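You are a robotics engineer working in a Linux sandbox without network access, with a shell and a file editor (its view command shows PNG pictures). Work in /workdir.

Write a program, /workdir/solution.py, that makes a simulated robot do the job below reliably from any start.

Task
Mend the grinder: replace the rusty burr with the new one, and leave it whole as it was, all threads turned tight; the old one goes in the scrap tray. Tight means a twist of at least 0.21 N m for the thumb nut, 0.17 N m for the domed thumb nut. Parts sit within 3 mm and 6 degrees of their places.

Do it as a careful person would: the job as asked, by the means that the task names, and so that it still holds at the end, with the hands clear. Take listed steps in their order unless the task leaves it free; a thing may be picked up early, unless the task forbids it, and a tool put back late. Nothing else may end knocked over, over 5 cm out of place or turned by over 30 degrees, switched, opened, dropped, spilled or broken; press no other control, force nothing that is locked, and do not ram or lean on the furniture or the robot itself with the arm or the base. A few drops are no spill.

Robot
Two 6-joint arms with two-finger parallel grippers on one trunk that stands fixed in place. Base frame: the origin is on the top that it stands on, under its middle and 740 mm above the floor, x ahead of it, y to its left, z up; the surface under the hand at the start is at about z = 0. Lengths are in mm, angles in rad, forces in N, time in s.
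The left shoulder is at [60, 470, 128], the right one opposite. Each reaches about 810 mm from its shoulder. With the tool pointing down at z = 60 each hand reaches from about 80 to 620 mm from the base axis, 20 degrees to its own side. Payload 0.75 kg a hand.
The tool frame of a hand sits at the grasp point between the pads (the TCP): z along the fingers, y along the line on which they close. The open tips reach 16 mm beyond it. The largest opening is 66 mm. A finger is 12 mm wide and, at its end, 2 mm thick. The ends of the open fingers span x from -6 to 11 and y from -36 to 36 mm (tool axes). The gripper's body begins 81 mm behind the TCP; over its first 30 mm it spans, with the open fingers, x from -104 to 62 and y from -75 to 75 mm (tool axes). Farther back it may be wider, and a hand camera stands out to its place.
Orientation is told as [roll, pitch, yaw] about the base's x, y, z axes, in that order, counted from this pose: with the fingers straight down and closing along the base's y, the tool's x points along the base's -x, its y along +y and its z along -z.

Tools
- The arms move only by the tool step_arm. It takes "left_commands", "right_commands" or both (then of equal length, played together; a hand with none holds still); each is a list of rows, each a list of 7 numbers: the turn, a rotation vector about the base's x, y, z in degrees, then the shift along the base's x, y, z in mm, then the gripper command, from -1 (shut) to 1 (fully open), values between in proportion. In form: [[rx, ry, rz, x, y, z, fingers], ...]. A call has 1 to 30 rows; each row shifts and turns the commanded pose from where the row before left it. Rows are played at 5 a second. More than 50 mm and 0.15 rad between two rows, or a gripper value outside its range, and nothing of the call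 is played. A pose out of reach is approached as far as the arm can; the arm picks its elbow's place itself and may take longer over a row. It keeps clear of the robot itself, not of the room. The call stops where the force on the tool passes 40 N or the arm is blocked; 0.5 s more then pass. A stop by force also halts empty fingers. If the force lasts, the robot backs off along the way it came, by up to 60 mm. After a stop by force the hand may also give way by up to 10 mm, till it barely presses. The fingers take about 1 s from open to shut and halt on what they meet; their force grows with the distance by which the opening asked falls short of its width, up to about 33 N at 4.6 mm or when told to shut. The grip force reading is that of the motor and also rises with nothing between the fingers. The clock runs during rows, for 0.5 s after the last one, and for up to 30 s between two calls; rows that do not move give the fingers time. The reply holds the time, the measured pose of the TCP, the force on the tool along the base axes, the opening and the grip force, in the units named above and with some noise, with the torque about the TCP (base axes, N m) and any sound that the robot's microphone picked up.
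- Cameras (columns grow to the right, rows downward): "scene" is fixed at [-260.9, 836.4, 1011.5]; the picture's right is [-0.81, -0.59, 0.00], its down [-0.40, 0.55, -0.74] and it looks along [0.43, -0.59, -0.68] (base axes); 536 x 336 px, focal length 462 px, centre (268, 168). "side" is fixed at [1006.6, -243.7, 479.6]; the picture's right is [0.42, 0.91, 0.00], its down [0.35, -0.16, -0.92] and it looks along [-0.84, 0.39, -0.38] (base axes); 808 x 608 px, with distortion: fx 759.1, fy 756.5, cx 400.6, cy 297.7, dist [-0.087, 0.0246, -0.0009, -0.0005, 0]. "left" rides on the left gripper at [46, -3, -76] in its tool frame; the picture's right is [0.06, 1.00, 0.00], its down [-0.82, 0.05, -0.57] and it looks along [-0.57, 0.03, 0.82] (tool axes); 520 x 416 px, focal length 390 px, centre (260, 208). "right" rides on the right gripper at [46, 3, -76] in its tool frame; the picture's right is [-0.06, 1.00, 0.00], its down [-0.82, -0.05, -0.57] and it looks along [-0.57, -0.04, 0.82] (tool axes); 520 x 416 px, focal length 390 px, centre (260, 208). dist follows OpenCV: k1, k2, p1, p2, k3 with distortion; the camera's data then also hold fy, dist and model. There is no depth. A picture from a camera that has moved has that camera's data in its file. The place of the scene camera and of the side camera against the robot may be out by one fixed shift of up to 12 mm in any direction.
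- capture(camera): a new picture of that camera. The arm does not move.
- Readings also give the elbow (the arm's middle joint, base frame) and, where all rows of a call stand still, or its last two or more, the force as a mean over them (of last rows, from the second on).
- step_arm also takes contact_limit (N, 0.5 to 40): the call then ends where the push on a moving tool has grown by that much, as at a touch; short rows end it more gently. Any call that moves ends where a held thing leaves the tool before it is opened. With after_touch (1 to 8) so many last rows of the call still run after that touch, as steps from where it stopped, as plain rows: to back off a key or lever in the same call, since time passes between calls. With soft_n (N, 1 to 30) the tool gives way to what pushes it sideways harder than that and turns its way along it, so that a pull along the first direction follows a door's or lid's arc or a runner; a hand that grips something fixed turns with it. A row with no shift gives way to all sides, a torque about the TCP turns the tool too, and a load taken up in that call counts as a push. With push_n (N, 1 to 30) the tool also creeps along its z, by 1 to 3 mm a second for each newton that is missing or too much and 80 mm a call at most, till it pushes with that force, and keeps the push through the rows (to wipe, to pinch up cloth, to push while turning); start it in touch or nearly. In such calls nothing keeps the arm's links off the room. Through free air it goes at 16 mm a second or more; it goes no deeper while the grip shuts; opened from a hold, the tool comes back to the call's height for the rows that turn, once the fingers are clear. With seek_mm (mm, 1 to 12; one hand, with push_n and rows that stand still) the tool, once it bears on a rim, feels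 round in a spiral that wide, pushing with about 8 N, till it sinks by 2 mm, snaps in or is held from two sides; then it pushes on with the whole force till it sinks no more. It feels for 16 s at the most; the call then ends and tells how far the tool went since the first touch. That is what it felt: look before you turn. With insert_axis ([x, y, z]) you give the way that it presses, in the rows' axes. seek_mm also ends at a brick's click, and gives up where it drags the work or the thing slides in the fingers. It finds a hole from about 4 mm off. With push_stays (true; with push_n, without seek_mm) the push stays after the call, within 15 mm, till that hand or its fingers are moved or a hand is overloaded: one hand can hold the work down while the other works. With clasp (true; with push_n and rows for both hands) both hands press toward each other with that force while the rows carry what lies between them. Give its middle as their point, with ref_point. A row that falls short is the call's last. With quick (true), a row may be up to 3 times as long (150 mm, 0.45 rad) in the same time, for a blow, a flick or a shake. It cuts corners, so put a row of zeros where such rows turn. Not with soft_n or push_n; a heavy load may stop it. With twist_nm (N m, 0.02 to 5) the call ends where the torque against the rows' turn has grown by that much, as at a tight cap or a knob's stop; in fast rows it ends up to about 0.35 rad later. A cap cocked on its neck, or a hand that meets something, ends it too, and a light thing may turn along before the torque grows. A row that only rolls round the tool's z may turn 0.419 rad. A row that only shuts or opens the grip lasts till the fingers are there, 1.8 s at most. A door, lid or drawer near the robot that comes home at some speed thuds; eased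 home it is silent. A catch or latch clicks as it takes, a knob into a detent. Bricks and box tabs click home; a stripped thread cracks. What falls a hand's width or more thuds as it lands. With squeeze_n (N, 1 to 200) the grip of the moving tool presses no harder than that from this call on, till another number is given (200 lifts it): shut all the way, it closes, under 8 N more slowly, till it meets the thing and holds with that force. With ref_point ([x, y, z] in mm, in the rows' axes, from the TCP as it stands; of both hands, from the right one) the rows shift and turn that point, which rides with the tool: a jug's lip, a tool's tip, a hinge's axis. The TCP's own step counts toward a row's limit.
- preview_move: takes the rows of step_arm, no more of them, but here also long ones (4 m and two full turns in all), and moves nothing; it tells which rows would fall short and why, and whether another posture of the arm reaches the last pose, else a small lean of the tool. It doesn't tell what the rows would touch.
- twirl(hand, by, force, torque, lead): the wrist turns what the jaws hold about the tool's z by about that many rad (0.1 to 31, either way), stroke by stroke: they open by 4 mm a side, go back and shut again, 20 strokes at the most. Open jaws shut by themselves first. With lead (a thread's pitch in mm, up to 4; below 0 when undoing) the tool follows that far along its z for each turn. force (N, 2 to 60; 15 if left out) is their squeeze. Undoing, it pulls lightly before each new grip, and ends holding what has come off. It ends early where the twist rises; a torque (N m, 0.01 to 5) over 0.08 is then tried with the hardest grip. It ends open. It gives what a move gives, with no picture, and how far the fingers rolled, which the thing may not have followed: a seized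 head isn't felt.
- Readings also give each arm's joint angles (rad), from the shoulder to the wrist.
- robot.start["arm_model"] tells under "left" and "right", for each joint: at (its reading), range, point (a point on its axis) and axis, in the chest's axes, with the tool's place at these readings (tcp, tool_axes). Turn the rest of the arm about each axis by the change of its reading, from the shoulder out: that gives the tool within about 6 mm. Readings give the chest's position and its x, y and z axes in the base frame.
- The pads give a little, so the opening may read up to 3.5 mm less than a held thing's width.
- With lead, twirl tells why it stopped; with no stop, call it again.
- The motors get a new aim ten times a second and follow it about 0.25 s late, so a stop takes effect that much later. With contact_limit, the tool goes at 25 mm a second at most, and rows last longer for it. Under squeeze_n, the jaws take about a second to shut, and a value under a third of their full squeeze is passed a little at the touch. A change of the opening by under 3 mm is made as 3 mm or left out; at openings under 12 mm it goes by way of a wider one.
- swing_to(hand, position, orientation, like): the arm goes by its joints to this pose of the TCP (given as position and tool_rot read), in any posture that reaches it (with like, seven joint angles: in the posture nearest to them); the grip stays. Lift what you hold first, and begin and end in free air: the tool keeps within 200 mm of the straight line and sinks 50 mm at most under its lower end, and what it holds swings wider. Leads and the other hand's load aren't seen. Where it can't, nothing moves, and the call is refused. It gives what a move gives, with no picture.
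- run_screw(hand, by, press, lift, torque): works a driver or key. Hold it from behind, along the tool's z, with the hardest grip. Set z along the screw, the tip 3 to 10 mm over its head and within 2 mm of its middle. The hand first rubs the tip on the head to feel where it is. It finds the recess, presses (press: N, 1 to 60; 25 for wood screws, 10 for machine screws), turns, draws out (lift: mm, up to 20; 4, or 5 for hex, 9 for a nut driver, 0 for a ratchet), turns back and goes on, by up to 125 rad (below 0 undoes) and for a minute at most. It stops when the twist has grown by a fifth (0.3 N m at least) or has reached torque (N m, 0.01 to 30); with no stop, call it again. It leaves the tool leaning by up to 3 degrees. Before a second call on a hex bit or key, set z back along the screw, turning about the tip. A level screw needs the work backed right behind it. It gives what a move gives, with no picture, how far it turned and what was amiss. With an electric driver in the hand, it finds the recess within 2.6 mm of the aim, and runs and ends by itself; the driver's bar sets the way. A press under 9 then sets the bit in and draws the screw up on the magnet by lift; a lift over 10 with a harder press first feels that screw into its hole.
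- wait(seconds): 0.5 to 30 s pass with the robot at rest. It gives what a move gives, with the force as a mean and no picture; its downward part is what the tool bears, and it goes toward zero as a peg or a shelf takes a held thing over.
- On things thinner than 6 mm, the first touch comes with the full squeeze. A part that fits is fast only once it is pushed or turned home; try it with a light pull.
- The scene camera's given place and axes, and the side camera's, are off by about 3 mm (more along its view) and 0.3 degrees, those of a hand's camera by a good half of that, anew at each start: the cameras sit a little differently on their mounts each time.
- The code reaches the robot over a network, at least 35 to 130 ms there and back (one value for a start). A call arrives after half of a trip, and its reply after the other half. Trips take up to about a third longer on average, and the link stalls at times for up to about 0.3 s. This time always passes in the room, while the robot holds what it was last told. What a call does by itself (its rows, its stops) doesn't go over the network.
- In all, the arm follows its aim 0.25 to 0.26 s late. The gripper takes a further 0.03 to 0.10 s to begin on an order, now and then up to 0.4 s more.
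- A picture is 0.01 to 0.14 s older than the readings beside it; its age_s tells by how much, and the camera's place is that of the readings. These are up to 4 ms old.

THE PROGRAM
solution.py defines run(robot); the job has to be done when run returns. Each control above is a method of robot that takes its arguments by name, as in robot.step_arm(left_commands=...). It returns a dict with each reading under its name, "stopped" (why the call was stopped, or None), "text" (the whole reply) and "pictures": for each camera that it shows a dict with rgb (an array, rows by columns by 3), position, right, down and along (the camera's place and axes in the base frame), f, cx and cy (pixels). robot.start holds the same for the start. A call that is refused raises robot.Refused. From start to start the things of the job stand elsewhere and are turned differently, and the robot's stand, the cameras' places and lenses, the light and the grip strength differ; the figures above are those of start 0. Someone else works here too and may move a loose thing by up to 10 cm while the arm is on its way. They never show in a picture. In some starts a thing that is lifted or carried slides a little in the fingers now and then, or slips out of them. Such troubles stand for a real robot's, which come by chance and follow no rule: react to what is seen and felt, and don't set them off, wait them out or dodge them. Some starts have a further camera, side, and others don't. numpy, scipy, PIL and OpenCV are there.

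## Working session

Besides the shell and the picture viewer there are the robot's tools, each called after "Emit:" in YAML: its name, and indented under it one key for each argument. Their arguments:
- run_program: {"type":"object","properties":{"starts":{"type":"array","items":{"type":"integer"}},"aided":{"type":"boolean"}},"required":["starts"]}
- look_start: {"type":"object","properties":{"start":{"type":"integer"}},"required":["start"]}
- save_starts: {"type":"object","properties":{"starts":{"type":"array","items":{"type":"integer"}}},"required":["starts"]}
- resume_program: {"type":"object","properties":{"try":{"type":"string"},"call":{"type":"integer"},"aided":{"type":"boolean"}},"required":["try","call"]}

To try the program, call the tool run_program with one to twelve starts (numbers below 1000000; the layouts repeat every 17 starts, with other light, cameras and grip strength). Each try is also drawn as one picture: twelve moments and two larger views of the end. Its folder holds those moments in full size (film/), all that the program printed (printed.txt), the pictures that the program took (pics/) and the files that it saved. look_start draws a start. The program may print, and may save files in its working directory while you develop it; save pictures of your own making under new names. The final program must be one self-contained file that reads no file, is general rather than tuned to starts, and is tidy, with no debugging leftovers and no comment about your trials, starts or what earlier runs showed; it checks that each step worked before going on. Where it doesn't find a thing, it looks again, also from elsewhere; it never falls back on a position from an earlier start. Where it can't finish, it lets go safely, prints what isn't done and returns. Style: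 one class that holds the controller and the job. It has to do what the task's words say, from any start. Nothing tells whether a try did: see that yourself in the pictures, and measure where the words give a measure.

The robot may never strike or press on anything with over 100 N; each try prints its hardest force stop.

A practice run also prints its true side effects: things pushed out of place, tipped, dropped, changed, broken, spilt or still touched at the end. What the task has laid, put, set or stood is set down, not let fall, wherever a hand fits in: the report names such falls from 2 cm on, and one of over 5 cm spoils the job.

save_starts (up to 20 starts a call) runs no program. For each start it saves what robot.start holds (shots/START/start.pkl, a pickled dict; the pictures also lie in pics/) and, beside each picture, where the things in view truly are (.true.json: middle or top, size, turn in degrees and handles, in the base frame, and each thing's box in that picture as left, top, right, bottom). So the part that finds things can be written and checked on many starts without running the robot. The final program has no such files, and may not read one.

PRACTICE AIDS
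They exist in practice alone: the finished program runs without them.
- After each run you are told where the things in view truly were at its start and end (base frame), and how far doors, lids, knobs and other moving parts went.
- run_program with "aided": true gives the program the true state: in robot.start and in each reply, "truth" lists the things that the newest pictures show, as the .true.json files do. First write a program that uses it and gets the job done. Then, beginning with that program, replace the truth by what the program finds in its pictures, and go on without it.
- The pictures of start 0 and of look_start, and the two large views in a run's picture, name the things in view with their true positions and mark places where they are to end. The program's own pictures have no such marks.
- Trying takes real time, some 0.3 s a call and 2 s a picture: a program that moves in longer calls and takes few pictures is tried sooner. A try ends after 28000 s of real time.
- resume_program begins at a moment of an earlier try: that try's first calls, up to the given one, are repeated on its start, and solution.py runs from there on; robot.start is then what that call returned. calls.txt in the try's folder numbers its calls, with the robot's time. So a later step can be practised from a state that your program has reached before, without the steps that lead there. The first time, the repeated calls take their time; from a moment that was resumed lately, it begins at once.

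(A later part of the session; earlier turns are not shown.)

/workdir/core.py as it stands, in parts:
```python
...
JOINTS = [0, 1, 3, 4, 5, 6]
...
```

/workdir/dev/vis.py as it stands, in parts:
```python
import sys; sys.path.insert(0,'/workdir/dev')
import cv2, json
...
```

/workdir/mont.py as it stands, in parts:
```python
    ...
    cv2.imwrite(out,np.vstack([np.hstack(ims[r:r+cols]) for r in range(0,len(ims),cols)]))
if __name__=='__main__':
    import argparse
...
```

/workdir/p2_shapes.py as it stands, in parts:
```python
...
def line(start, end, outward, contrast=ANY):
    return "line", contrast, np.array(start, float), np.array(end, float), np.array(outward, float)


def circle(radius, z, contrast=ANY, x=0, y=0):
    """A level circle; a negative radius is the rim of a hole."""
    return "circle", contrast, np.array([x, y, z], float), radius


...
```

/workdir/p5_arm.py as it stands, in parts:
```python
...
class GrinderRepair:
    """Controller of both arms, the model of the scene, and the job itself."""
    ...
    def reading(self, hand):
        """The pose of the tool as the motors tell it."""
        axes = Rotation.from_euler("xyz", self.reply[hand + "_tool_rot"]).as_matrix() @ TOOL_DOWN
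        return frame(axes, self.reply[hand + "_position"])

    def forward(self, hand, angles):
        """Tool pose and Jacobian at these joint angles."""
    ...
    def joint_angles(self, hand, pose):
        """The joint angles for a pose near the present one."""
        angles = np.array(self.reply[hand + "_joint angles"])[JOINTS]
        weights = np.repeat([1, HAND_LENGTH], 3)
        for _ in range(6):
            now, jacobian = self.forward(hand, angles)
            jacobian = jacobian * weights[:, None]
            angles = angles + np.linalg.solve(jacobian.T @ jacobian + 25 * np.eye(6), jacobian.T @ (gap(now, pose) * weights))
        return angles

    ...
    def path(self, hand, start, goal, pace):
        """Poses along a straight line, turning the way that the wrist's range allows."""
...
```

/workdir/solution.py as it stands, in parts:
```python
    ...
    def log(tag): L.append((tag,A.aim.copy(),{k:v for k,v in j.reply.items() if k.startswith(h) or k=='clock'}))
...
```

Emit:
run_program:
  starts: [5,13,7,2,0,1]
  aided: true

```text
start 5: the program ran to its end; ended at 180 s after 156 calls; force stops 0; side effects: none; picture: runs/008_start5/film.png
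truly, at the start (base frame, mm): spice grinder body middle [340.0, 92.0, 92.0], turned -95.0 degrees; new burr middle [167.0, 252.0, 19.0], turned -166.0 degrees; grinding ring middle [340.0, 92.0, 100.0], turned -95.0 degrees; grinder hopper middle [340.0, 92.0, 130.0], turned -95.0 degrees; grinder crank middle [305.0, 95.0, 172.0], turned -95.0 degrees; thumb nut middle [345.0, 156.0, 122.0], turned -95.0 degrees; thumb nut middle [335.0, 28.0, 122.0], turned -95.0 degrees; domed thumb nut middle [340.0, 92.0, 176.0], turned -93.0 degrees; rusty burr middle [340.0, 92.0, 103.0], turned -95.0 degrees; sumac scrap top [335.0, -220.0, 16.0], turned -90.0 degrees; grey work board middle [335.0, 30.0, 10.0], turned -90.0 degrees; scrap tray middle [335.0, -220.0, 22.0], turned -90.0 degrees; leaflet middle [605.0, 45.0, 133.0], turned -90.0 degrees
truly, at the end (base frame, mm): spice grinder body middle [340.0, 92.0, 92.0], turned -95.0 degrees; new burr middle [167.0, 252.0, 19.0], turned -166.0 degrees; grinding ring middle [340.0, 92.0, 100.0], turned -95.0 degrees; grinder hopper middle [340.0, 92.0, 130.0], turned -95.0 degrees; grinder crank middle [305.0, 95.0, 172.0], turned -95.0 degrees; thumb nut middle [345.0, 156.0, 122.0], turned -95.0 degrees; thumb nut middle [335.0, 28.0, 122.0], turned -95.0 degrees; domed thumb nut middle [340.0, 92.0, 176.0], turned -93.0 degrees; rusty burr middle [340.0, 92.0, 103.0], turned -95.0 degrees; sumac scrap top [335.0, -220.0, 16.0], turned -90.0 degrees; red t-shirt middle [361.0, 558.0, 38.0], its own corners (two of the hem, then the upper outer ends) [[361.0, 484.0, 1.0], [347.0, 557.0, 1.0], [454.0, 611.0, 1.0], [276.0, 508.0, 1.0]], the middle of its top edge [370.0, 637.0, 7.0], 19% lying open; scrap tray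 middle [335.0, -220.0, 22.0], turned -90.0 degrees; grey work board middle [335.0, 30.0, 10.0], turned -90.0 degrees

start 13: the program ran to its end; ended at 180 s after 156 calls; force stops 0; side effects: none; picture: runs/008_start13/film.png
truly, at the start (base frame, mm): spice grinder body middle [370.0, 167.0, 92.0], turned -99.0 degrees; new burr middle [218.0, 253.0, 25.0], turned 37.0 degrees; grinding ring middle [370.0, 167.0, 100.0], turned -99.0 degrees; grinder hopper middle [370.0, 167.0, 130.0], turned -99.0 degrees; grinder crank middle [335.0, 172.0, 172.0], turned -99.0 degrees; thumb nut middle [380.0, 230.0, 122.0], turned -99.0 degrees; thumb nut middle [360.0, 103.0, 122.0], turned -99.0 degrees; domed thumb nut middle [370.0, 167.0, 176.0], turned -99.0 degrees; rusty burr middle [370.0, 167.0, 103.0], turned -99.0 degrees; sumac scrap top [315.0, -250.0, 16.0], turned -92.0 degrees; grey work board middle [323.0, 0.0, 10.0], turned -92.0 degrees; scrap tray middle [315.0, -250.0, 22.0], turned -92.0 degrees; leaflet middle [605.0, 95.0, 133.0], turned -90.0 degrees
truly, at the end (base frame, mm): spice grinder body middle [370.0, 167.0, 92.0], turned -99.0 degrees; new burr middle [218.0, 253.0, 25.0], turned 37.0 degrees; grinding ring middle [370.0, 167.0, 100.0], turned -99.0 degrees; grinder hopper middle [370.0, 167.0, 130.0], turned -99.0 degrees; grinder crank middle [335.0, 172.0, 172.0], turned -99.0 degrees; thumb nut middle [380.0, 230.0, 122.0], turned -99.0 degrees; thumb nut middle [360.0, 103.0, 122.0], turned -99.0 degrees; domed thumb nut middle [370.0, 167.0, 176.0], turned -99.0 degrees; rusty burr middle [370.0, 167.0, 103.0], turned -99.0 degrees; sumac scrap top [315.0, -250.0, 16.0], turned -92.0 degrees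; grey work board middle [323.0, 0.0, 10.0], turned -92.0 degrees; scrap tray middle [315.0, -250.0, 22.0], turned -92.0 degrees; white pastry box right front ear middle [133.0, 2.0, -168.0], turned to -0.0 degrees (shut 90.0, open 0.0); white pastry box front wall middle [135.0, 125.0, -168.0], turned to -0.0 degrees (shut 90.0, open 0.0); pastry middle [111.0, -117.0, -157.0], turned 155.0 degrees; leaflet middle [605.0, 95.0, 133.0], turned -90.0 degrees
truly, parts that move: white pastry box right front ear turns from 90 (shut) to 0 (open) degrees: -0 at the start, -0 to -0 on the way, -0 at the end; white pastry box front wall turns from 90 (shut) to 0 (open) degrees: -0 at the start, -0 to -0 on the way, -0 at the end; white pastry box wall top turns from 90 (shut) to 0 (open) degrees: -0 at the start, -0 to -0 on the way, -0 at the end

start 7: the program ran to its end; ended at 169 s after 156 calls; force stops 0; side effects: none; picture: runs/008_start7/film.png
truly, at the start (base frame, mm): spice grinder body middle [354.0, 105.0, 92.0], turned -80.0 degrees; new burr middle [213.0, 138.0, 25.0], turned -26.0 degrees; grinding ring middle [354.0, 105.0, 100.0], turned -80.0 degrees; grinder hopper middle [354.0, 105.0, 130.0], turned -80.0 degrees; grinder crank middle [320.0, 99.0, 172.0], turned -80.0 degrees; thumb nut middle [344.0, 168.0, 122.0], turned -80.0 degrees; thumb nut middle [365.0, 42.0, 122.0], turned -80.0 degrees; domed thumb nut middle [354.0, 105.0, 176.0], turned -80.0 degrees; rusty burr middle [354.0, 105.0, 103.0], turned -80.0 degrees; sumac scrap top [312.0, -249.0, 16.0], turned -90.0 degrees; grey work board middle [312.0, 1.0, 10.0], turned -90.0 degrees; scrap tray middle [312.0, -249.0, 22.0], turned -90.0 degrees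; leaflet middle [583.0, 32.0, 133.0], turned -90.0 degrees; red t-shirt middle [360.0, 508.0, 38.0], its own corners (two of the hem, then the upper outer ends) [[361.0, 434.0, 1.0], [347.0, 507.0, 1.0], [454.0, 561.0, 1.0], [276.0, 458.0, 1.0]], the middle of its top edge [370.0, 587.0, 7.0], 19% lying open
truly, at the end (base frame, mm): spice grinder body middle [354.0, 105.0, 92.0], turned -80.0 degrees; new burr middle [213.0, 138.0, 25.0], turned -26.0 degrees; grinding ring middle [354.0, 105.0, 100.0], turned -80.0 degrees; grinder hopper middle [354.0, 105.0, 130.0], turned -80.0 degrees; grinder crank middle [320.0, 99.0, 172.0], turned -80.0 degrees; thumb nut middle [344.0, 168.0, 122.0], turned -80.0 degrees; thumb nut middle [365.0, 42.0, 122.0], turned -80.0 degrees; domed thumb nut middle [354.0, 105.0, 176.0], turned -80.0 degrees; rusty burr middle [354.0, 105.0, 103.0], turned -80.0 degrees; sumac scrap top [312.0, -249.0, 16.0], turned -90.0 degrees; grey work board middle [312.0, 1.0, 10.0], turned -90.0 degrees; scrap tray middle [312.0, -249.0, 22.0], turned -90.0 degrees; leaflet middle [583.0, 32.0, 133.0], turned -90.0 degrees

start 2: the program ran to its end; ended at 182 s after 156 calls; force stops 0; side effects: none; picture: runs/008_start2/film.png
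truly, at the start (base frame, mm): spice grinder body middle [343.0, 104.0, 92.0], turned -133.0 degrees; new burr middle [280.0, 281.0, 25.0], turned -171.0 degrees; grinding ring middle [343.0, 104.0, 100.0], turned -133.0 degrees; grinder hopper middle [343.0, 104.0, 130.0], turned -133.0 degrees; grinder crank middle [317.0, 128.0, 172.0], turned -133.0 degrees; thumb nut middle [387.0, 151.0, 122.0], turned -133.0 degrees; thumb nut middle [299.0, 57.0, 122.0], turned -133.0 degrees; domed thumb nut middle [343.0, 104.0, 176.0], turned -133.0 degrees; rusty burr middle [343.0, 104.0, 103.0], turned -133.0 degrees; sumac scrap top [313.0, -191.0, 16.0], turned -92.0 degrees; grey work board middle [321.0, 59.0, 10.0], turned -92.0 degrees; leaflet middle [605.0, 45.0, 133.0], turned -90.0 degrees; scrap tray middle [313.0, -191.0, 22.0], turned -92.0 degrees
truly, at the end (base frame, mm): spice grinder body middle [343.0, 104.0, 92.0], turned -133.0 degrees; new burr middle [280.0, 281.0, 25.0], turned -171.0 degrees; grinding ring middle [343.0, 104.0, 100.0], turned -133.0 degrees; grinder hopper middle [343.0, 104.0, 130.0], turned -133.0 degrees; grinder crank middle [317.0, 128.0, 172.0], turned -133.0 degrees; thumb nut middle [387.0, 151.0, 122.0], turned -133.0 degrees; thumb nut middle [299.0, 57.0, 122.0], turned -133.0 degrees; domed thumb nut middle [343.0, 104.0, 176.0], turned -133.0 degrees; rusty burr middle [343.0, 104.0, 103.0], turned -133.0 degrees; sumac scrap top [313.0, -191.0, 16.0], turned -92.0 degrees; scrap tray middle [313.0, -191.0, 22.0], turned -92.0 degrees; grey work board middle [321.0, 59.0, 10.0], turned -92.0 degrees; red t-shirt middle [360.0, 558.0, 38.0], its own corners (two of the hem, then the upper outer ends) [[361.0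, 484.0, 1.0], [347.0, 557.0, 1.0], [454.0, 611.0, 1.0], [276.0, 508.0, 1.0]], the middle of its top edge [370.0, 637.0, 7.0], 19% lying open; leaflet middle [605.0, 45.0, 133.0], turned -90.0 degrees

start 0: the program ran to its end; ended at 183 s after 156 calls; force stops 0; side effects: none; picture: runs/008_start0/film.png
truly, at the start (base frame, mm): spice grinder body middle [303.0, -10.0, 92.0], turned -91.0 degrees; new burr middle [251.0, 347.0, 25.0], turned -138.0 degrees; grinding ring middle [303.0, -10.0, 100.0], turned -91.0 degrees; grinder hopper middle [303.0, -10.0, 130.0], turned -91.0 degrees; grinder crank middle [268.0, -10.0, 172.0], turned -91.0 degrees; thumb nut middle [304.0, 54.0, 122.0], turned -91.0 degrees; thumb nut middle [302.0, -74.0, 122.0], turned -91.0 degrees; domed thumb nut middle [303.0, -10.0, 176.0], turned -89.0 degrees; rusty burr middle [303.0, -10.0, 103.0], turned -91.0 degrees; sumac scrap top [336.0, -187.0, 16.0], turned -89.0 degrees; scrap tray middle [336.0, -187.0, 22.0], turned -89.0 degrees; red t-shirt middle [361.0, 608.0, 38.0], its own corners (two of the hem, then the upper outer ends) [[361.0, 534.0, 1.0], [347.0, 607.0, 1.0], [454.0, 661.0, 1.0], [276.0, 558.0, 1.0]], the middle of its top edge [370.0, 687.0, 7.0], 19% lying open; grey work board middle [331.0, 63.0, 10.0], turned -89.0 degrees
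truly, at the end (base frame, mm): spice grinder body middle [303.0, -10.0, 92.0], turned -91.0 degrees; new burr middle [251.0, 347.0, 25.0], turned -138.0 degrees; grinding ring middle [303.0, -10.0, 100.0], turned -91.0 degrees; grinder hopper middle [303.0, -10.0, 130.0], turned -91.0 degrees; grinder crank middle [268.0, -10.0, 172.0], turned -91.0 degrees; thumb nut middle [304.0, 54.0, 122.0], turned -91.0 degrees; thumb nut middle [302.0, -74.0, 122.0], turned -91.0 degrees; domed thumb nut middle [303.0, -10.0, 176.0], turned -89.0 degrees; sumac scrap top [340.0, -171.0, 16.0], turned -91.0 degrees; scrap tray middle [340.0, -171.0, 22.0], turned -91.0 degrees; grey work board middle [331.0, 63.0, 10.0], turned -89.0 degrees; red t-shirt middle [361.0, 608.0, 38.0], its own corners (two of the hem, then the upper outer ends) [[361.0, 534.0, 1.0], [347.0, 607.0, 1.0], [454.0, 661.0, 1.0], [276.0, 558.0, 1.0]], the middle of its top edge [370.0, 687.0, 7.0], 19% lying open; leaflet middle [605.0, 95.0, 133.0], turned -90.0 degrees

start 1: the program ran to its end; ended at 173 s after 156 calls; force stops 0; side effects: none; picture: runs/008_start1/film.png
truly, at the start (base frame, mm): spice grinder body middle [397.0, 36.0, 92.0], turned -82.0 degrees; new burr middle [211.0, 161.0, 25.0], turned 47.0 degrees; grinding ring middle [397.0, 36.0, 100.0], turned -82.0 degrees; grinder hopper middle [397.0, 36.0, 130.0], turned -82.0 degrees; grinder crank middle [362.0, 31.0, 172.0], turned -82.0 degrees; thumb nut middle [389.0, 99.0, 122.0], turned -82.0 degrees; thumb nut middle [405.0, -28.0, 122.0], turned -82.0 degrees; domed thumb nut middle [397.0, 36.0, 176.0], turned -82.0 degrees; rusty burr middle [397.0, 36.0, 103.0], turned -82.0 degrees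; sumac scrap top [335.0, -170.0, 16.0], turned -90.0 degrees; scrap tray middle [335.0, -170.0, 22.0], turned -90.0 degrees; grey work board middle [335.0, 80.0, 10.0], turned -90.0 degrees; leaflet middle [605.0, 95.0, 133.0], turned -90.0 degrees
truly, at the end (base frame, mm): spice grinder body middle [397.0, 36.0, 92.0], turned -82.0 degrees; new burr middle [211.0, 161.0, 25.0], turned 47.0 degrees; grinding ring middle [397.0, 36.0, 100.0], turned -82.0 degrees; grinder hopper middle [397.0, 36.0, 130.0], turned -82.0 degrees; grinder crank middle [362.0, 31.0, 172.0], turned -82.0 degrees; thumb nut middle [389.0, 99.0, 122.0], turned -82.0 degrees; thumb nut middle [405.0, -28.0, 122.0], turned -82.0 degrees; domed thumb nut middle [397.0, 36.0, 176.0], turned -82.0 degrees; rusty burr middle [397.0, 36.0, 103.0], turned -82.0 degrees; sumac scrap top [335.0, -170.0, 16.0], turned -90.0 degrees; grey work board middle [335.0, 80.0, 10.0], turned -90.0 degrees; scrap tray middle [335.0, -170.0, 22.0], turned -90.0 degrees; leaflet middle [605.0, 95.0, 133.0], turned -90.0 degrees
```

```bash
cd /workdir; cat > dev/fr.py <<'E'
import sys; sys.path.insert(0,'/workdir/dev')
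from dbg import *
import glob
def load(s):
    h,st,L=pickle.load(open('/workdir/runs/008_start%d/log.pkl'%s,'rb'))
    j=GrinderRepair(Record(start=st)); R=[]
    for tag,aim,r in L:
        j.reply={**st,**r}; q=np.array(r[h+'_joint angles'])[JOINTS]; P=j.reading(h); qq=j.joint_angles(h,P); qa=j.joint_angles(h,aim); J=j.forward(h,qq)[1]
        tau=J.T@np.r_[np.array(r[h+'_force'])*1e-3,r[h+'_wrist_torque']]
        R.append((tag,qa,qq,q,tau,aim,P))
    return [np.array(c) for c in zip(*R)]
if __name__=='__main__':
    W,H=330,230; im=np.full((H*4,W*6,3),255,np.uint8)
    for row,s in enumerate((5,7,2)):
        tag,qa,qq,q,tau,aim,P=load(s); k=np.isin(tag,['stair','wait','roll','grip'])
        for i in range(6):
            x=(qa[k,i]-qa[0,i])*1e3; y=(qq[k,i]-qa[0,i])*1e3; m=np.abs(x).max()*1.15
            pt=lambda a,b:(int(W*i+W/2+a/m*W/2),int(H*row+H/2-b/m*H/2))
            cv2.line(im,pt(-m,-m),pt(m,m),(200,200,200)); cv2.putText(im,'s%d j%d %.0f'%(s,i,m),(W*i+3,H*row+14),0,.5,(0,0,0))
            for n,(a,b,t) in enumerate(zip(x,y,tag[k])):
                cv2.circle(im,pt(a,b),2,{'stair':(200,0,0),'wait':(0,0,255),'roll':(0,160,0),'grip':(0,160,255)}[t],-1)
                if n: cv2.line(im,pt(x[n-1],y[n-1]),pt(a,b),(220,180,180))
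            if row==0:
                x=(qa-qq)[:,i]*1e3; y=tau[:,i]; m=np.abs(x).max()*1.1; my=np.abs(y).max()*1.1
                cv2.putText(im,'tau %.2f vs %.0f'%(my,m),(W*i+3,H*3+14),0,.5,(0,0,0))
                for a,b in zip(x,y): cv2.circle(im,(int(W*i+W/2+a/m*W/2),int(H*3.5-b/my*H/2)),1,(0,0,0),-1)
    cv2.imwrite('v/a.png',im)
E
python3 dev/fr.py
```

```text
(no output)
```

View /workdir/v/a.png

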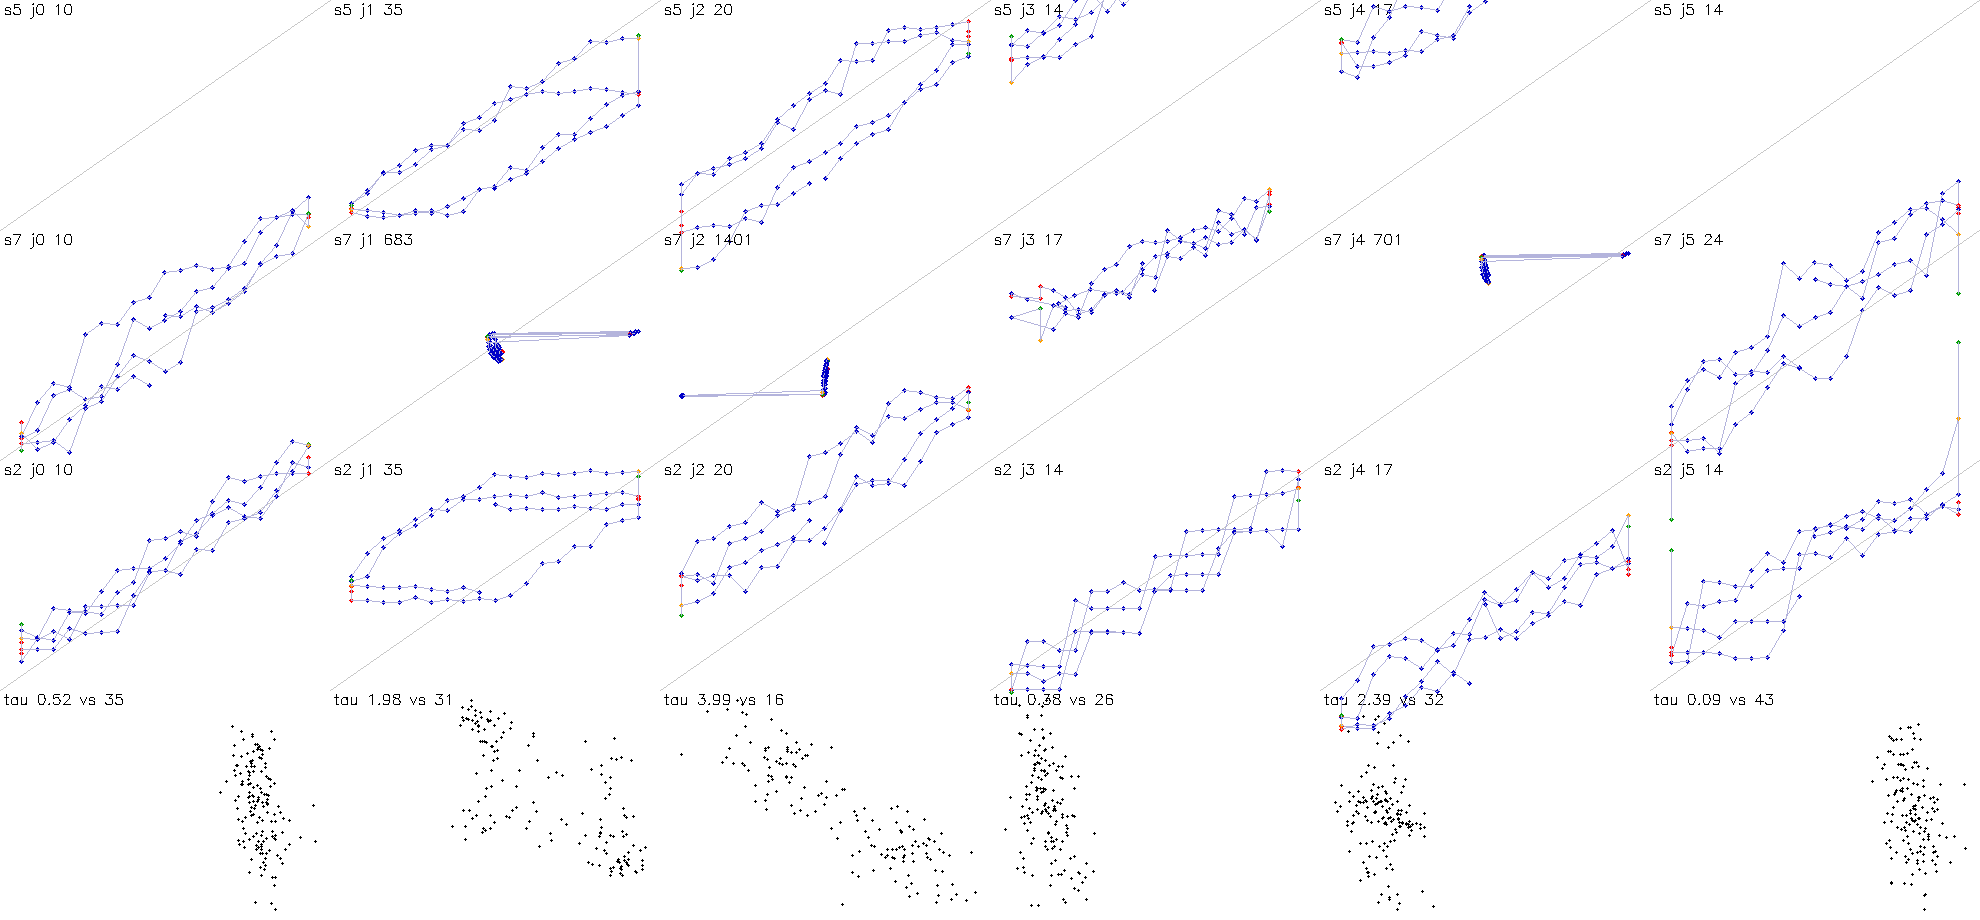

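```bash
cd /workdir; cat > dev/fr2.py <<'E'
from fr import *
np.set_printoptions(precision=1,suppress=True,linewidth=220,formatter={'float':lambda x:'%5.1f'%x})
for s in (13,):
    tag,qa,qq,q,tau,aim,P=load(s)
    for n in list(range(0,34,1))+list(range(48,58)):
        print('%-5s'%tag[n],(qa[n]-qa[0])*1e3,((q[n]-q[0])*1e3).round().astype(int),gap(P[0],P[n])[:3],tau[n])
for s in (5,13,2,0,1):
    tag,qa,qq,q,tau,aim,P=load(s); k=np.char.startswith(tag,'rand')
    print(s,'mean aim-read',np.mean([gap(b,a)*[1,1,1,1e3,1e3,1e3] for a,b in zip(aim[k],P[k])],0),'joint',(qa-qq)[k].mean(0)*1e3,'sd',(qa-q)[k].std(0)*1e3,'model-raw',(qq-q)[k].mean(0)*1e3,(qq-q)[k].std(0)*1e3)
E
cd dev; python3 fr2.py
```

```text
start [  0.0   0.0   0.0   0.0   0.0   0.0] [0 0 0 0 0 0] [  0.0   0.0   0.0] [ -0.8  -1.0  -4.7  -0.2  -3.6   0.0]
stair [  0.0  -0.0   0.0   0.0  -0.0   0.0] [ 0  0  4  0 -3  0] [  0.0  -0.2  -0.5] [ -0.2  -0.7  -4.6   0.0  -3.6   0.0]
stair [  1.0   3.4   1.9   1.3   1.7   1.3] [ 1 -2 11  0 -8  1] [ -0.7   0.1  -1.9] [ -0.3   0.4  -1.6  -0.1  -1.9  -0.0]
stair [  2.0   6.8   3.9   2.7   3.3   2.7] [ 1 -2 16  0 -8  1] [ -1.2   1.3  -3.7] [ -0.0   0.7  -1.5   0.0  -1.8  -0.1]
stair [  3.0  10.3   5.8   4.0   5.0   4.0] [ 1 -3 16  2 -3  1] [ -2.2   2.1  -3.3] [  0.1   1.8   2.0  -0.1   0.6  -0.0]
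stair [  4.0  13.7   7.8   5.3   6.7   5.3] [ 3 -3 16  4 -3  1] [ -2.7   1.9  -3.0] [ -0.6   0.0  -1.0  -0.3  -1.0  -0.0]
stair [  5.0  17.1   9.7   6.7   8.3   6.7] [ 5 -3 28  5 -8  3] [ -4.6   2.1  -6.3] [ -0.3   0.1  -1.9  -0.2  -1.7  -0.0]
stair [  6.0  20.5  11.7   8.0  10.0   8.0] [ 8 -3 28  5 -3  5] [ -6.4   2.5  -6.3] [ -0.2   0.3   0.1  -0.1  -0.3  -0.0]
stair [  7.0  24.0  13.6   9.3  11.7   9.3] [10 -3 30  5 -3  6] [ -6.9   3.0  -7.0] [ -0.4  -1.7  -3.5  -0.1  -2.0  -0.0]
stair [  8.0  27.4  15.6  10.7  13.3  10.7] [10 -3 37 11 -5  6] [ -8.8   3.6  -8.9] [ -0.7  -1.1  -3.0  -0.2  -2.0   0.0]
stair [  9.0  30.8  17.5  12.0  15.0  12.0] [10 -3 37 11 -5  6] [ -9.0   3.6  -9.0] [ -0.4  -1.6  -2.9  -0.1  -1.7  -0.0]
wait  [  9.0  30.8  17.5  12.0  15.0  12.0] [12 -3 41 11 -5  6] [ -9.1   3.9  -9.4] [ -0.4  -0.8  -1.8  -0.1  -1.1  -0.0]
wait  [  9.0  30.8  17.5  12.0  15.0  12.0] [12 -3 42 11 -5  6] [ -9.4   4.0  -9.8] [ -0.0  -0.8  -1.7   0.0  -1.0  -0.0]
wait  [  9.0  30.8  17.5  12.0  15.0  12.0] [12 -5 42 11 -5  6] [ -9.6   4.1 -10.2] [ -0.6  -0.4  -1.1  -0.2  -0.7  -0.0]
stair [  8.0  27.4  15.6  10.7  13.3  10.7] [12 -5 42 11 -5  6] [ -9.6   4.1 -10.1] [  0.3   0.9   1.2   0.1   0.4  -0.0]
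stair [  7.0  24.0  13.6   9.3  11.7   9.3] [12 -5 42 11 -1  6] [-10.0   4.4  -9.8] [  0.3   1.5   2.0   0.0   0.9   0.0]
stair [  6.0  20.5  11.7   8.0  10.0   8.0] [10 -5 35 11 -1  6] [ -8.8   3.6  -7.9] [  0.3   2.2   3.4   0.1   1.6   0.0]
stair [  5.0  17.1   9.7   6.7   8.3   6.7] [10 -5 35 11 -1  6] [ -8.5   3.5  -7.6] [  0.2   1.9   2.7   0.0   1.2   0.0]
stair [  4.0  13.7   7.8   5.3   6.7   5.3] [10 -5 30  9 -3  6] [ -7.7   2.7  -6.5] [  0.3   2.7   3.3   0.2   1.4   0.0]
stair [  3.0  10.3   5.8   4.0   5.0   4.0] [ 8 -5 30  5 -3  5] [ -6.6   2.9  -6.1] [  0.5   2.1   1.8   0.3   0.4   0.0]
stair [  2.0   6.8   3.9   2.7   3.3   2.7] [ 8 -5 27  0 -7  5] [ -4.9   2.3  -5.1] [  0.1   0.6  -1.1  -0.0  -1.2   0.0]
stair [  1.0   3.4   1.9   1.3   1.7   1.3] [  5  -5  27   2 -10   1] [ -3.9   2.2  -5.1] [ -0.1   0.9  -1.2   0.0  -1.4   0.0]
stair [ -0.0  -0.0   0.0   0.0  -0.0  -0.0] [  3  -7  25   2 -10  -2] [ -2.5   2.2  -4.0] [  0.1   2.3   1.2   0.0  -0.2   0.1]
stair [ -1.0  -3.4  -1.9  -1.3  -1.7  -1.3] [  3 -10  25   0 -14  -2] [ -1.8   2.0  -1.9] [ -0.3   1.0  -1.2  -0.0  -1.5  -0.0]
stair [ -2.0  -6.8  -3.9  -2.7  -3.3  -2.7] [  3 -10  21   0 -12  -2] [ -1.6   1.7  -0.5] [  0.3   3.1   2.1   0.2  -0.0   0.0]
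stair [ -3.0 -10.3  -5.8  -4.0  -5.0  -4.0] [  3 -15  20  -2 -12  -2] [ -1.3   1.6   2.0] [ -0.1   1.7  -0.1   0.0  -0.9   0.0]
stair [ -4.0 -13.7  -7.8  -5.3  -6.7  -5.3] [  3 -17  20  -3 -15  -2] [ -0.8   1.3   2.7] [  0.3   2.0   0.9   0.1  -0.1   0.0]
stair [ -5.0 -17.1  -9.7  -6.7  -8.3  -6.7] [  1 -17   9  -5 -15  -4] [  1.1   0.0   5.9] [  0.4   2.6   2.1   0.2   0.4   0.0]
stair [ -6.0 -20.5 -11.7  -8.0 -10.0  -8.0] [  1 -28   9  -7 -19  -4] [  1.2  -0.3  10.5] [  0.4  -0.1  -3.0   0.2  -2.5   0.0]
stair [ -7.0 -24.0 -13.6  -9.3 -11.7  -9.3] [  0 -28   9  -7 -21  -6] [  1.9   0.1  11.3] [  0.2   1.9   0.7   0.1  -0.3   0.0]
stair [ -8.0 -27.4 -15.6 -10.7 -13.3 -10.7] [ -2 -33   7  -7 -26  -6] [  2.9  -0.7  13.9] [  0.2   0.3  -1.9   0.2  -1.7   0.0]
stair [ -9.0 -30.8 -17.5 -12.0 -15.0 -12.0] [ -4 -35   7  -7 -26  -7] [  3.8  -0.2  14.5] [  0.1   3.0   2.0   0.1  -0.1   0.1]
wait  [ -9.0 -30.8 -17.5 -12.0 -15.0 -12.0] [ -4 -38   6 -12 -26  -7] [  4.8   0.2  17.1] [  0.1   1.4  -0.5   0.1  -1.1   0.0]
wait  [ -9.0 -30.8 -17.5 -12.0 -15.0 -12.0] [ -4 -40   4 -12 -26  -7] [  4.8   0.0  18.3] [ -0.4   1.1  -0.9  -0.1  -1.4   0.0]
stair [  5.0  17.1   9.7   6.7   8.3   6.7] [  5 -29  30   7 -10   3] [ -4.7   3.6   5.6] [  0.1  -0.6   0.4   0.1   0.7  -0.0]
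stair [  6.0  20.5  11.7   8.0  10.0   8.0] [  7 -24  30   5  -7   5] [ -6.0   3.7   3.4] [ -0.4  -0.0   1.2  -0.2   0.9  -0.0]
stair [  7.0  24.0  13.6   9.3  11.7   9.3] [  7 -22  30   5  -7   5] [ -6.2   3.7   1.6] [ -0.1  -0.5   0.6  -0.0   0.6  -0.0]
stair [  8.0  27.4  15.6  10.7  13.3  10.7] [ 10 -21  34   5  -5   6] [ -7.2   4.0   0.0] [ -0.1  -2.1  -2.0  -0.0  -0.6  -0.0]
stair [  9.0  30.8  17.5  12.0  15.0  12.0] [ 10 -14  34   7  -1   6] [ -7.7   4.2  -2.7] [ -0.5  -1.3  -0.5  -0.3   0.2  -0.0]
roll  [  9.0  30.8  17.5  12.0  15.0  12.0] [10  2 35 12  6 -2] [ -9.6   4.4 -10.7] [ -0.1  -1.6  -3.2  -0.0  -1.8  -0.0]
grip  [  9.0  30.8  17.5  12.0  15.0  12.0] [12  2 37  9  4 12] [ -9.4   4.7 -11.4] [  0.0   1.1   2.0   0.0   0.9  -0.0]
stair [  8.0  27.4  15.6  10.7  13.3  10.7] [12  2 37 11  4 12] [ -9.6   4.5 -11.3] [ -0.1   0.1   0.3  -0.1   0.3   0.0]
stair [  7.0  24.0  13.6   9.3  11.7   9.3] [12  2 37 11 -1 12] [ -9.5   3.5 -11.0] [ -0.5  -0.9  -2.7  -0.1  -1.8   0.0]
stair [  6.0  20.5  11.7   8.0  10.0   8.0] [12  2 37 11 -3 12] [ -9.4   3.3 -11.0] [  0.0   0.5  -0.9   0.1  -1.0   0.1]
5 mean aim-read [  2.8  -3.0  -2.9  12.8 -13.4   0.9] joint [ 20.1  10.1   0.9 -17.4 -19.4  26.1] sd [  3.0  11.9   6.5   2.8   3.7   4.0] model-raw [  0.7   0.2  -0.1  -0.0  -0.4   0.5] [  0.8   0.9   0.8   0.9   0.8   1.3]
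13 mean aim-read [  0.9  -1.2   8.4 -14.4 -19.0   0.6] joint [  4.3  -8.2 -15.1 -12.7   3.0   3.9] sd [  3.7  16.2   7.8   3.1   5.8   3.9] model-raw [ -0.3   0.7  -1.3  -0.1   0.5   0.3] [  0.7   0.7   1.1   0.6   1.1   1.0]
2 mean aim-read [  0.4   0.3   9.6  15.4  -8.5  -0.2] joint [ -0.8 -11.2 -15.5   1.3   9.2  -0.7] sd [  2.4  15.6   6.5   2.9   3.9   3.2] model-raw [ -0.1   0.6  -1.5  -0.1   0.7  -0.2] [  0.8   0.8   1.1   0.5   1.1   1.0]
0 mean aim-read [  3.5   4.0   2.0  -1.5 -21.7   0.7] joint [  9.4   4.1 -13.9 -18.9  -4.4  17.8] sd [  2.6  13.8   6.1   3.1   4.5   3.7] model-raw [ -0.2   0.3  -0.3  -0.0   0.0  -0.0] [  0.7   0.8   0.9   0.8   1.0   0.9]
1 mean aim-read [ -1.3 -13.2 -68.3 -20.4 -33.7 422.1] joint [ 19.2 -118.0 447.7 -21.0 -365.3 431.2] sd [  3.0  21.9  44.0   3.1  22.7   4.2] model-raw [ -0.1   1.3  -2.6  -0.1   1.1   0.1] [  0.6   2.2   4.2   0.9   2.5   0.7]
```

```bash
cd /workdir; head -5 runs/008_start1/printed.txt runs/008_start7/printed.txt | cut -c1-250; cat > dev/fr3.py <<'E'
from fr import *
W,H=300,210; im=np.full((H*4,W*6,3),255,np.uint8)
for row,s in enumerate((5,13,2,0)):
    tag,qa,qq,q,tau,aim,P=load(s); k=np.char.startswith(tag,'rand'); off=(qa-q)[k].mean(0)
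    for i in range(6):
        x=(qa[1:,i]-q[:-1,i]-off[i])*1e3; y=(qa[1:,i]-q[1:,i]-off[i])*1e3; m=[20,70,45,25,35,25][i]
        pt=lambda a,b:(int(W*i+W/2+np.clip(a/m,-1,1)*W/2),int(H*row+H/2-np.clip(b/m*1.8,-1,1)*H/2))
        cv2.line(im,pt(-m/1.8,-m/1.8),pt(m/1.8,m/1.8),(200,200,200)); cv2.line(im,pt(-m,0),pt(m,0),(200,200,200)); cv2.putText(im,'s%d j%d x+-%.0f'%(s,i,m),(W*i+3,H*row+14),0,.5,(0,0,0))
        for a,b,t in zip(x,y,tag[1:]):
            cv2.circle(im,pt(a,b),2,{'stair':(200,120,0),'wait':(0,0,255),'roll':(0,200,0),'grip':(0,160,255),'far':(255,0,255)}.get(t,(0,0,0)),-1)
cv2.imwrite('/workdir/v/a.png',im)
E
cd dev; python3 fr3.py
```

```text
==> runs/008_start1/printed.txt <==

==> runs/008_start7/printed.txt <==
```

View /workdir/v/a.png

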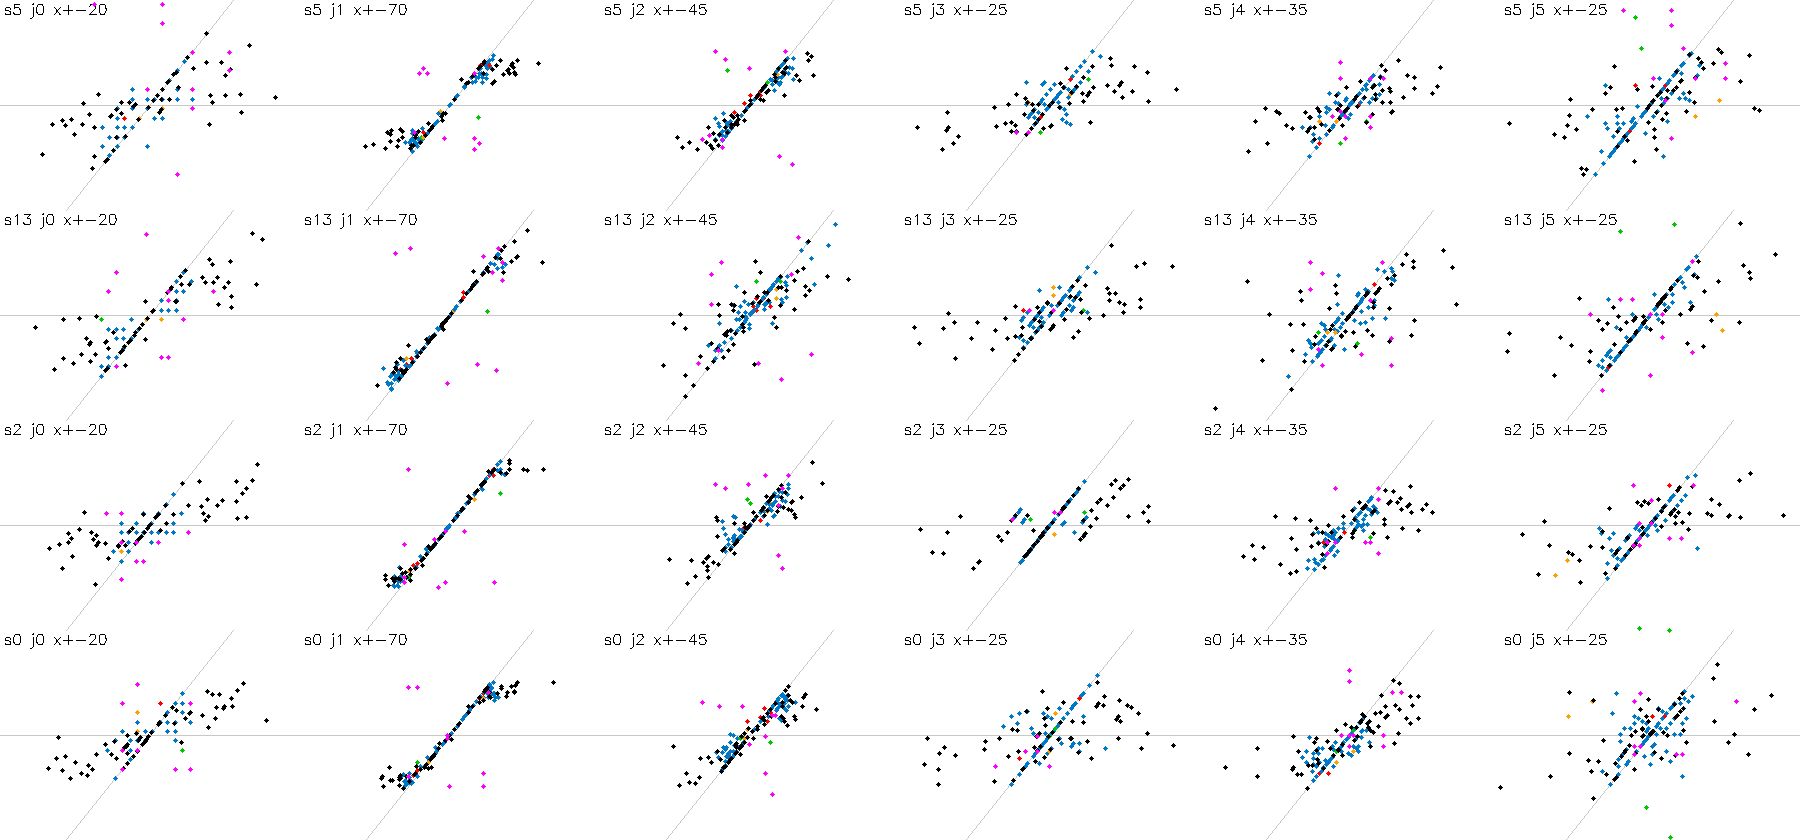

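```bash
cd /workdir; cat > dev/fr4.py <<'E'
from fr import *
np.set_printoptions(precision=2,suppress=True,linewidth=220,formatter={'float':lambda x:'%6.2f'%x})
for s in (5,13,2,0):
    tag,qa,qq,q,tau,aim,P=load(s); k=np.char.startswith(tag,'rand'); off=(qa-q)[k].mean(0)
    E=(qa-q-off)*1e3; X=(qa[1:]-q[:-1]-off)*1e3; use=np.isin(tag[1:],['stair','rand0','rand1','rand2'])
    print('start',s)
    for i in range(6):
        best=None
        for b in np.arange(0.5,28,.5):
            A=np.c_[np.clip(X[:,i],-b,b),X[:,i],np.delete(E[1:],i,1),np.ones(len(X))][use]; y=E[1:,i][use]
            c=np.linalg.lstsq(A,y,rcond=None)[0]; r=(y-A@c).std(); r0=(y-np.clip(X[use,i],-b,b)).std()
            if best is None or r<best[0]: best=(r,b,c,r0)
        print('  j%d band %.1f rms %.2f (plain %.2f) own'%(i,best[1],best[0],best[3]),best[2][:2],'others',np.insert(best[2][2:-1],i,0))
E
cd dev; python3 fr4.py; python3 - <<'P'
import pickle,numpy as np
h,st,L=pickle.load(open('/workdir/runs/008_start5/log.pkl','rb'))
print(st['text'][:1500]); print(L[0][1].round(3),L[0][2])
P
```

```text
start 5
  j0 band 5.5 rms 1.41 (plain 2.34) own [  0.59  -0.05] others [  0.00   0.01  -0.02  -0.22   0.03   0.15]
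  j1 band 13.5 rms 1.81 (plain 1.97) own [  0.90   0.03] others [  0.02   0.00  -0.05   0.16   0.11  -0.05]
  j2 band 9.5 rms 1.31 (plain 2.00) own [  0.78   0.10] others [ -0.04  -0.04   0.00  -0.03  -0.14   0.04]
  j3 band 8.0 rms 1.65 (plain 3.21) own [  0.39  -0.02] others [ -0.17   0.04   0.06   0.00   0.02  -0.08]
  j4 band 8.0 rms 1.97 (plain 3.47) own [  0.39   0.07] others [ -0.09   0.08  -0.03   0.01   0.00   0.07]
  j5 band 11.0 rms 2.17 (plain 4.14) own [  0.92  -0.44] others [  0.35  -0.03   0.03  -0.29   0.10   0.00]
start 13
  j0 band 5.0 rms 1.16 (plain 1.60) own [  0.68   0.02] others [  0.00   0.00   0.02  -0.19   0.04   0.14]
  j1 band 21.0 rms 1.83 (plain 2.22) own [  0.70   0.25] others [  0.05   0.00  -0.06  -0.04   0.13   0.04]
  j2 band 10.5 rms 2.89 (plain 4.42) own [  0.61   0.16] others [  0.03  -0.02   0.00   0.27  -0.53  -0.05]
  j3 band 3.5 rms 1.71 (plain 2.02) own [  0.58   0.04] others [ -0.18   0.02   0.03   0.00   0.03  -0.01]
  j4 band 6.5 rms 3.07 (plain 3.88) own [  0.38   0.15] others [  0.18   0.06  -0.20   0.24   0.00  -0.01]
  j5 band 4.5 rms 1.97 (plain 2.28) own [  0.57   0.11] others [  0.30   0.01  -0.04  -0.10   0.02   0.00]
start 2
  j0 band 2.5 rms 1.10 (plain 1.34) own [  0.49   0.12] others [  0.00   0.00   0.02  -0.18   0.00   0.07]
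  j1 band 20.5 rms 1.06 (plain 1.17) own [  0.95   0.02] others [  0.05   0.00  -0.02   0.01   0.13  -0.03]
  j2 band 5.5 rms 2.01 (plain 2.67) own [  0.56   0.33] others [  0.09  -0.02   0.00   0.07  -0.29  -0.01]
  j3 band 2.0 rms 1.69 (plain 1.80) own [  0.98   0.02] others [ -0.28   0.01   0.05   0.00   0.06  -0.04]
  j4 band 4.5 rms 1.91 (plain 2.32) own [  0.54   0.10] others [  0.06   0.05  -0.12   0.03   0.00   0.07]
  j5 band 5.0 rms 1.72 (plain 2.18) own [  0.77  -0.07] others [ -0.10   0.02   0.08  -0.17   0.01   0.00]
start 0
  j0 band 2.5 rms 0.89 (plain 1.15) own [  0.63   0.14] others [  0.00   0.01   0.02  -0.12  -0.03   0.12]
  j1 band 16.5 rms 1.30 (plain 1.42) own [  0.89   0.07] others [  0.14   0.00  -0.02   0.02   0.09  -0.02]
  j2 band 7.5 rms 1.62 (plain 2.01) own [  0.73   0.16] others [  0.01  -0.02   0.00   0.02  -0.20  -0.00]
  j3 band 10.5 rms 2.13 (plain 4.71) own [  0.32  -0.08] others [ -0.07   0.04   0.12   0.00  -0.01  -0.33]
  j4 band 7.0 rms 2.02 (plain 2.71) own [  0.61   0.04] others [  0.02   0.04  -0.08   0.00   0.00   0.01]
  j5 band 6.5 rms 2.24 (plain 3.57) own [  0.43   0.02] others [  0.14   0.04  -0.01  -0.54  -0.00   0.00]
clock: 0.0
left_position: [260.1, 129.3, 302.7]
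left_tool_rot: [0.012, 0.005, -0.002]
left_force: [0.1, -0.1, 0.0]
left_wrist_torque: [0.0, 0.01, -0.04]
left_grip_width: 66.0
left_gripper_force: 0.1
left_joint angles: [1.04, 0.176, 0.0, 1.091, 0.0, 1.888, 1.037]
left_elbow: [116.0, 374.1, 412.9]
right_position: [284.7, -57.8, 302.7]
right_tool_rot: [-0.011, 0.005, -0.001]
right_force: [-0.2, 0.5, 0.0]
right_wrist_torque: [-0.06, 0.04, 0.03]
right_grip_width: 66.0
right_gripper_force: 0.1
right_joint angles: [1.072, 0.597, 0.0, 0.412, 0.0, 2.145, 1.07]
right_elbow: [164.1, -279.0, 342.9]
chest position: [0.0, 0.2, 128.0]
chest axes: [[1.0, -0.0002, 0.0], [0.0002, 1.0, 0.0], [0.0, 0.0, 1.0]]
[[-9.36e-01  3.52e-01 -0.00e+00  3.00e+02]
 [ 3.52e-01  9.36e-01 -0.00e+00  3.80e+02]
 [-0.00e+00  0.00e+00 -1.00e+00  1.40e+02]
 [ 0.00e+00  0.00e+00  0.00e+00  1.00e+00]] {'clock': 6.2, 'left_position': [298.7, 382.6, 150.0], 'left_tool_rot': [-0.014, -0.009, -0.357], 'left_force': [1.3, -0.5, 4.9], 'left_wrist_torque': [0.06, 0.14, 0.02], 'left_grip_width': 66.0, 'left_gripper_force': 0.0, 'left_joint angles': [0.34, -0.314, 0.0, 2.162, 0.016, 1.286, -0.023], 'left_elbow': [26.1, 482.0, 432.0], "left joints allow a turn about the tool's z of": [2.967, -2.967]}
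```

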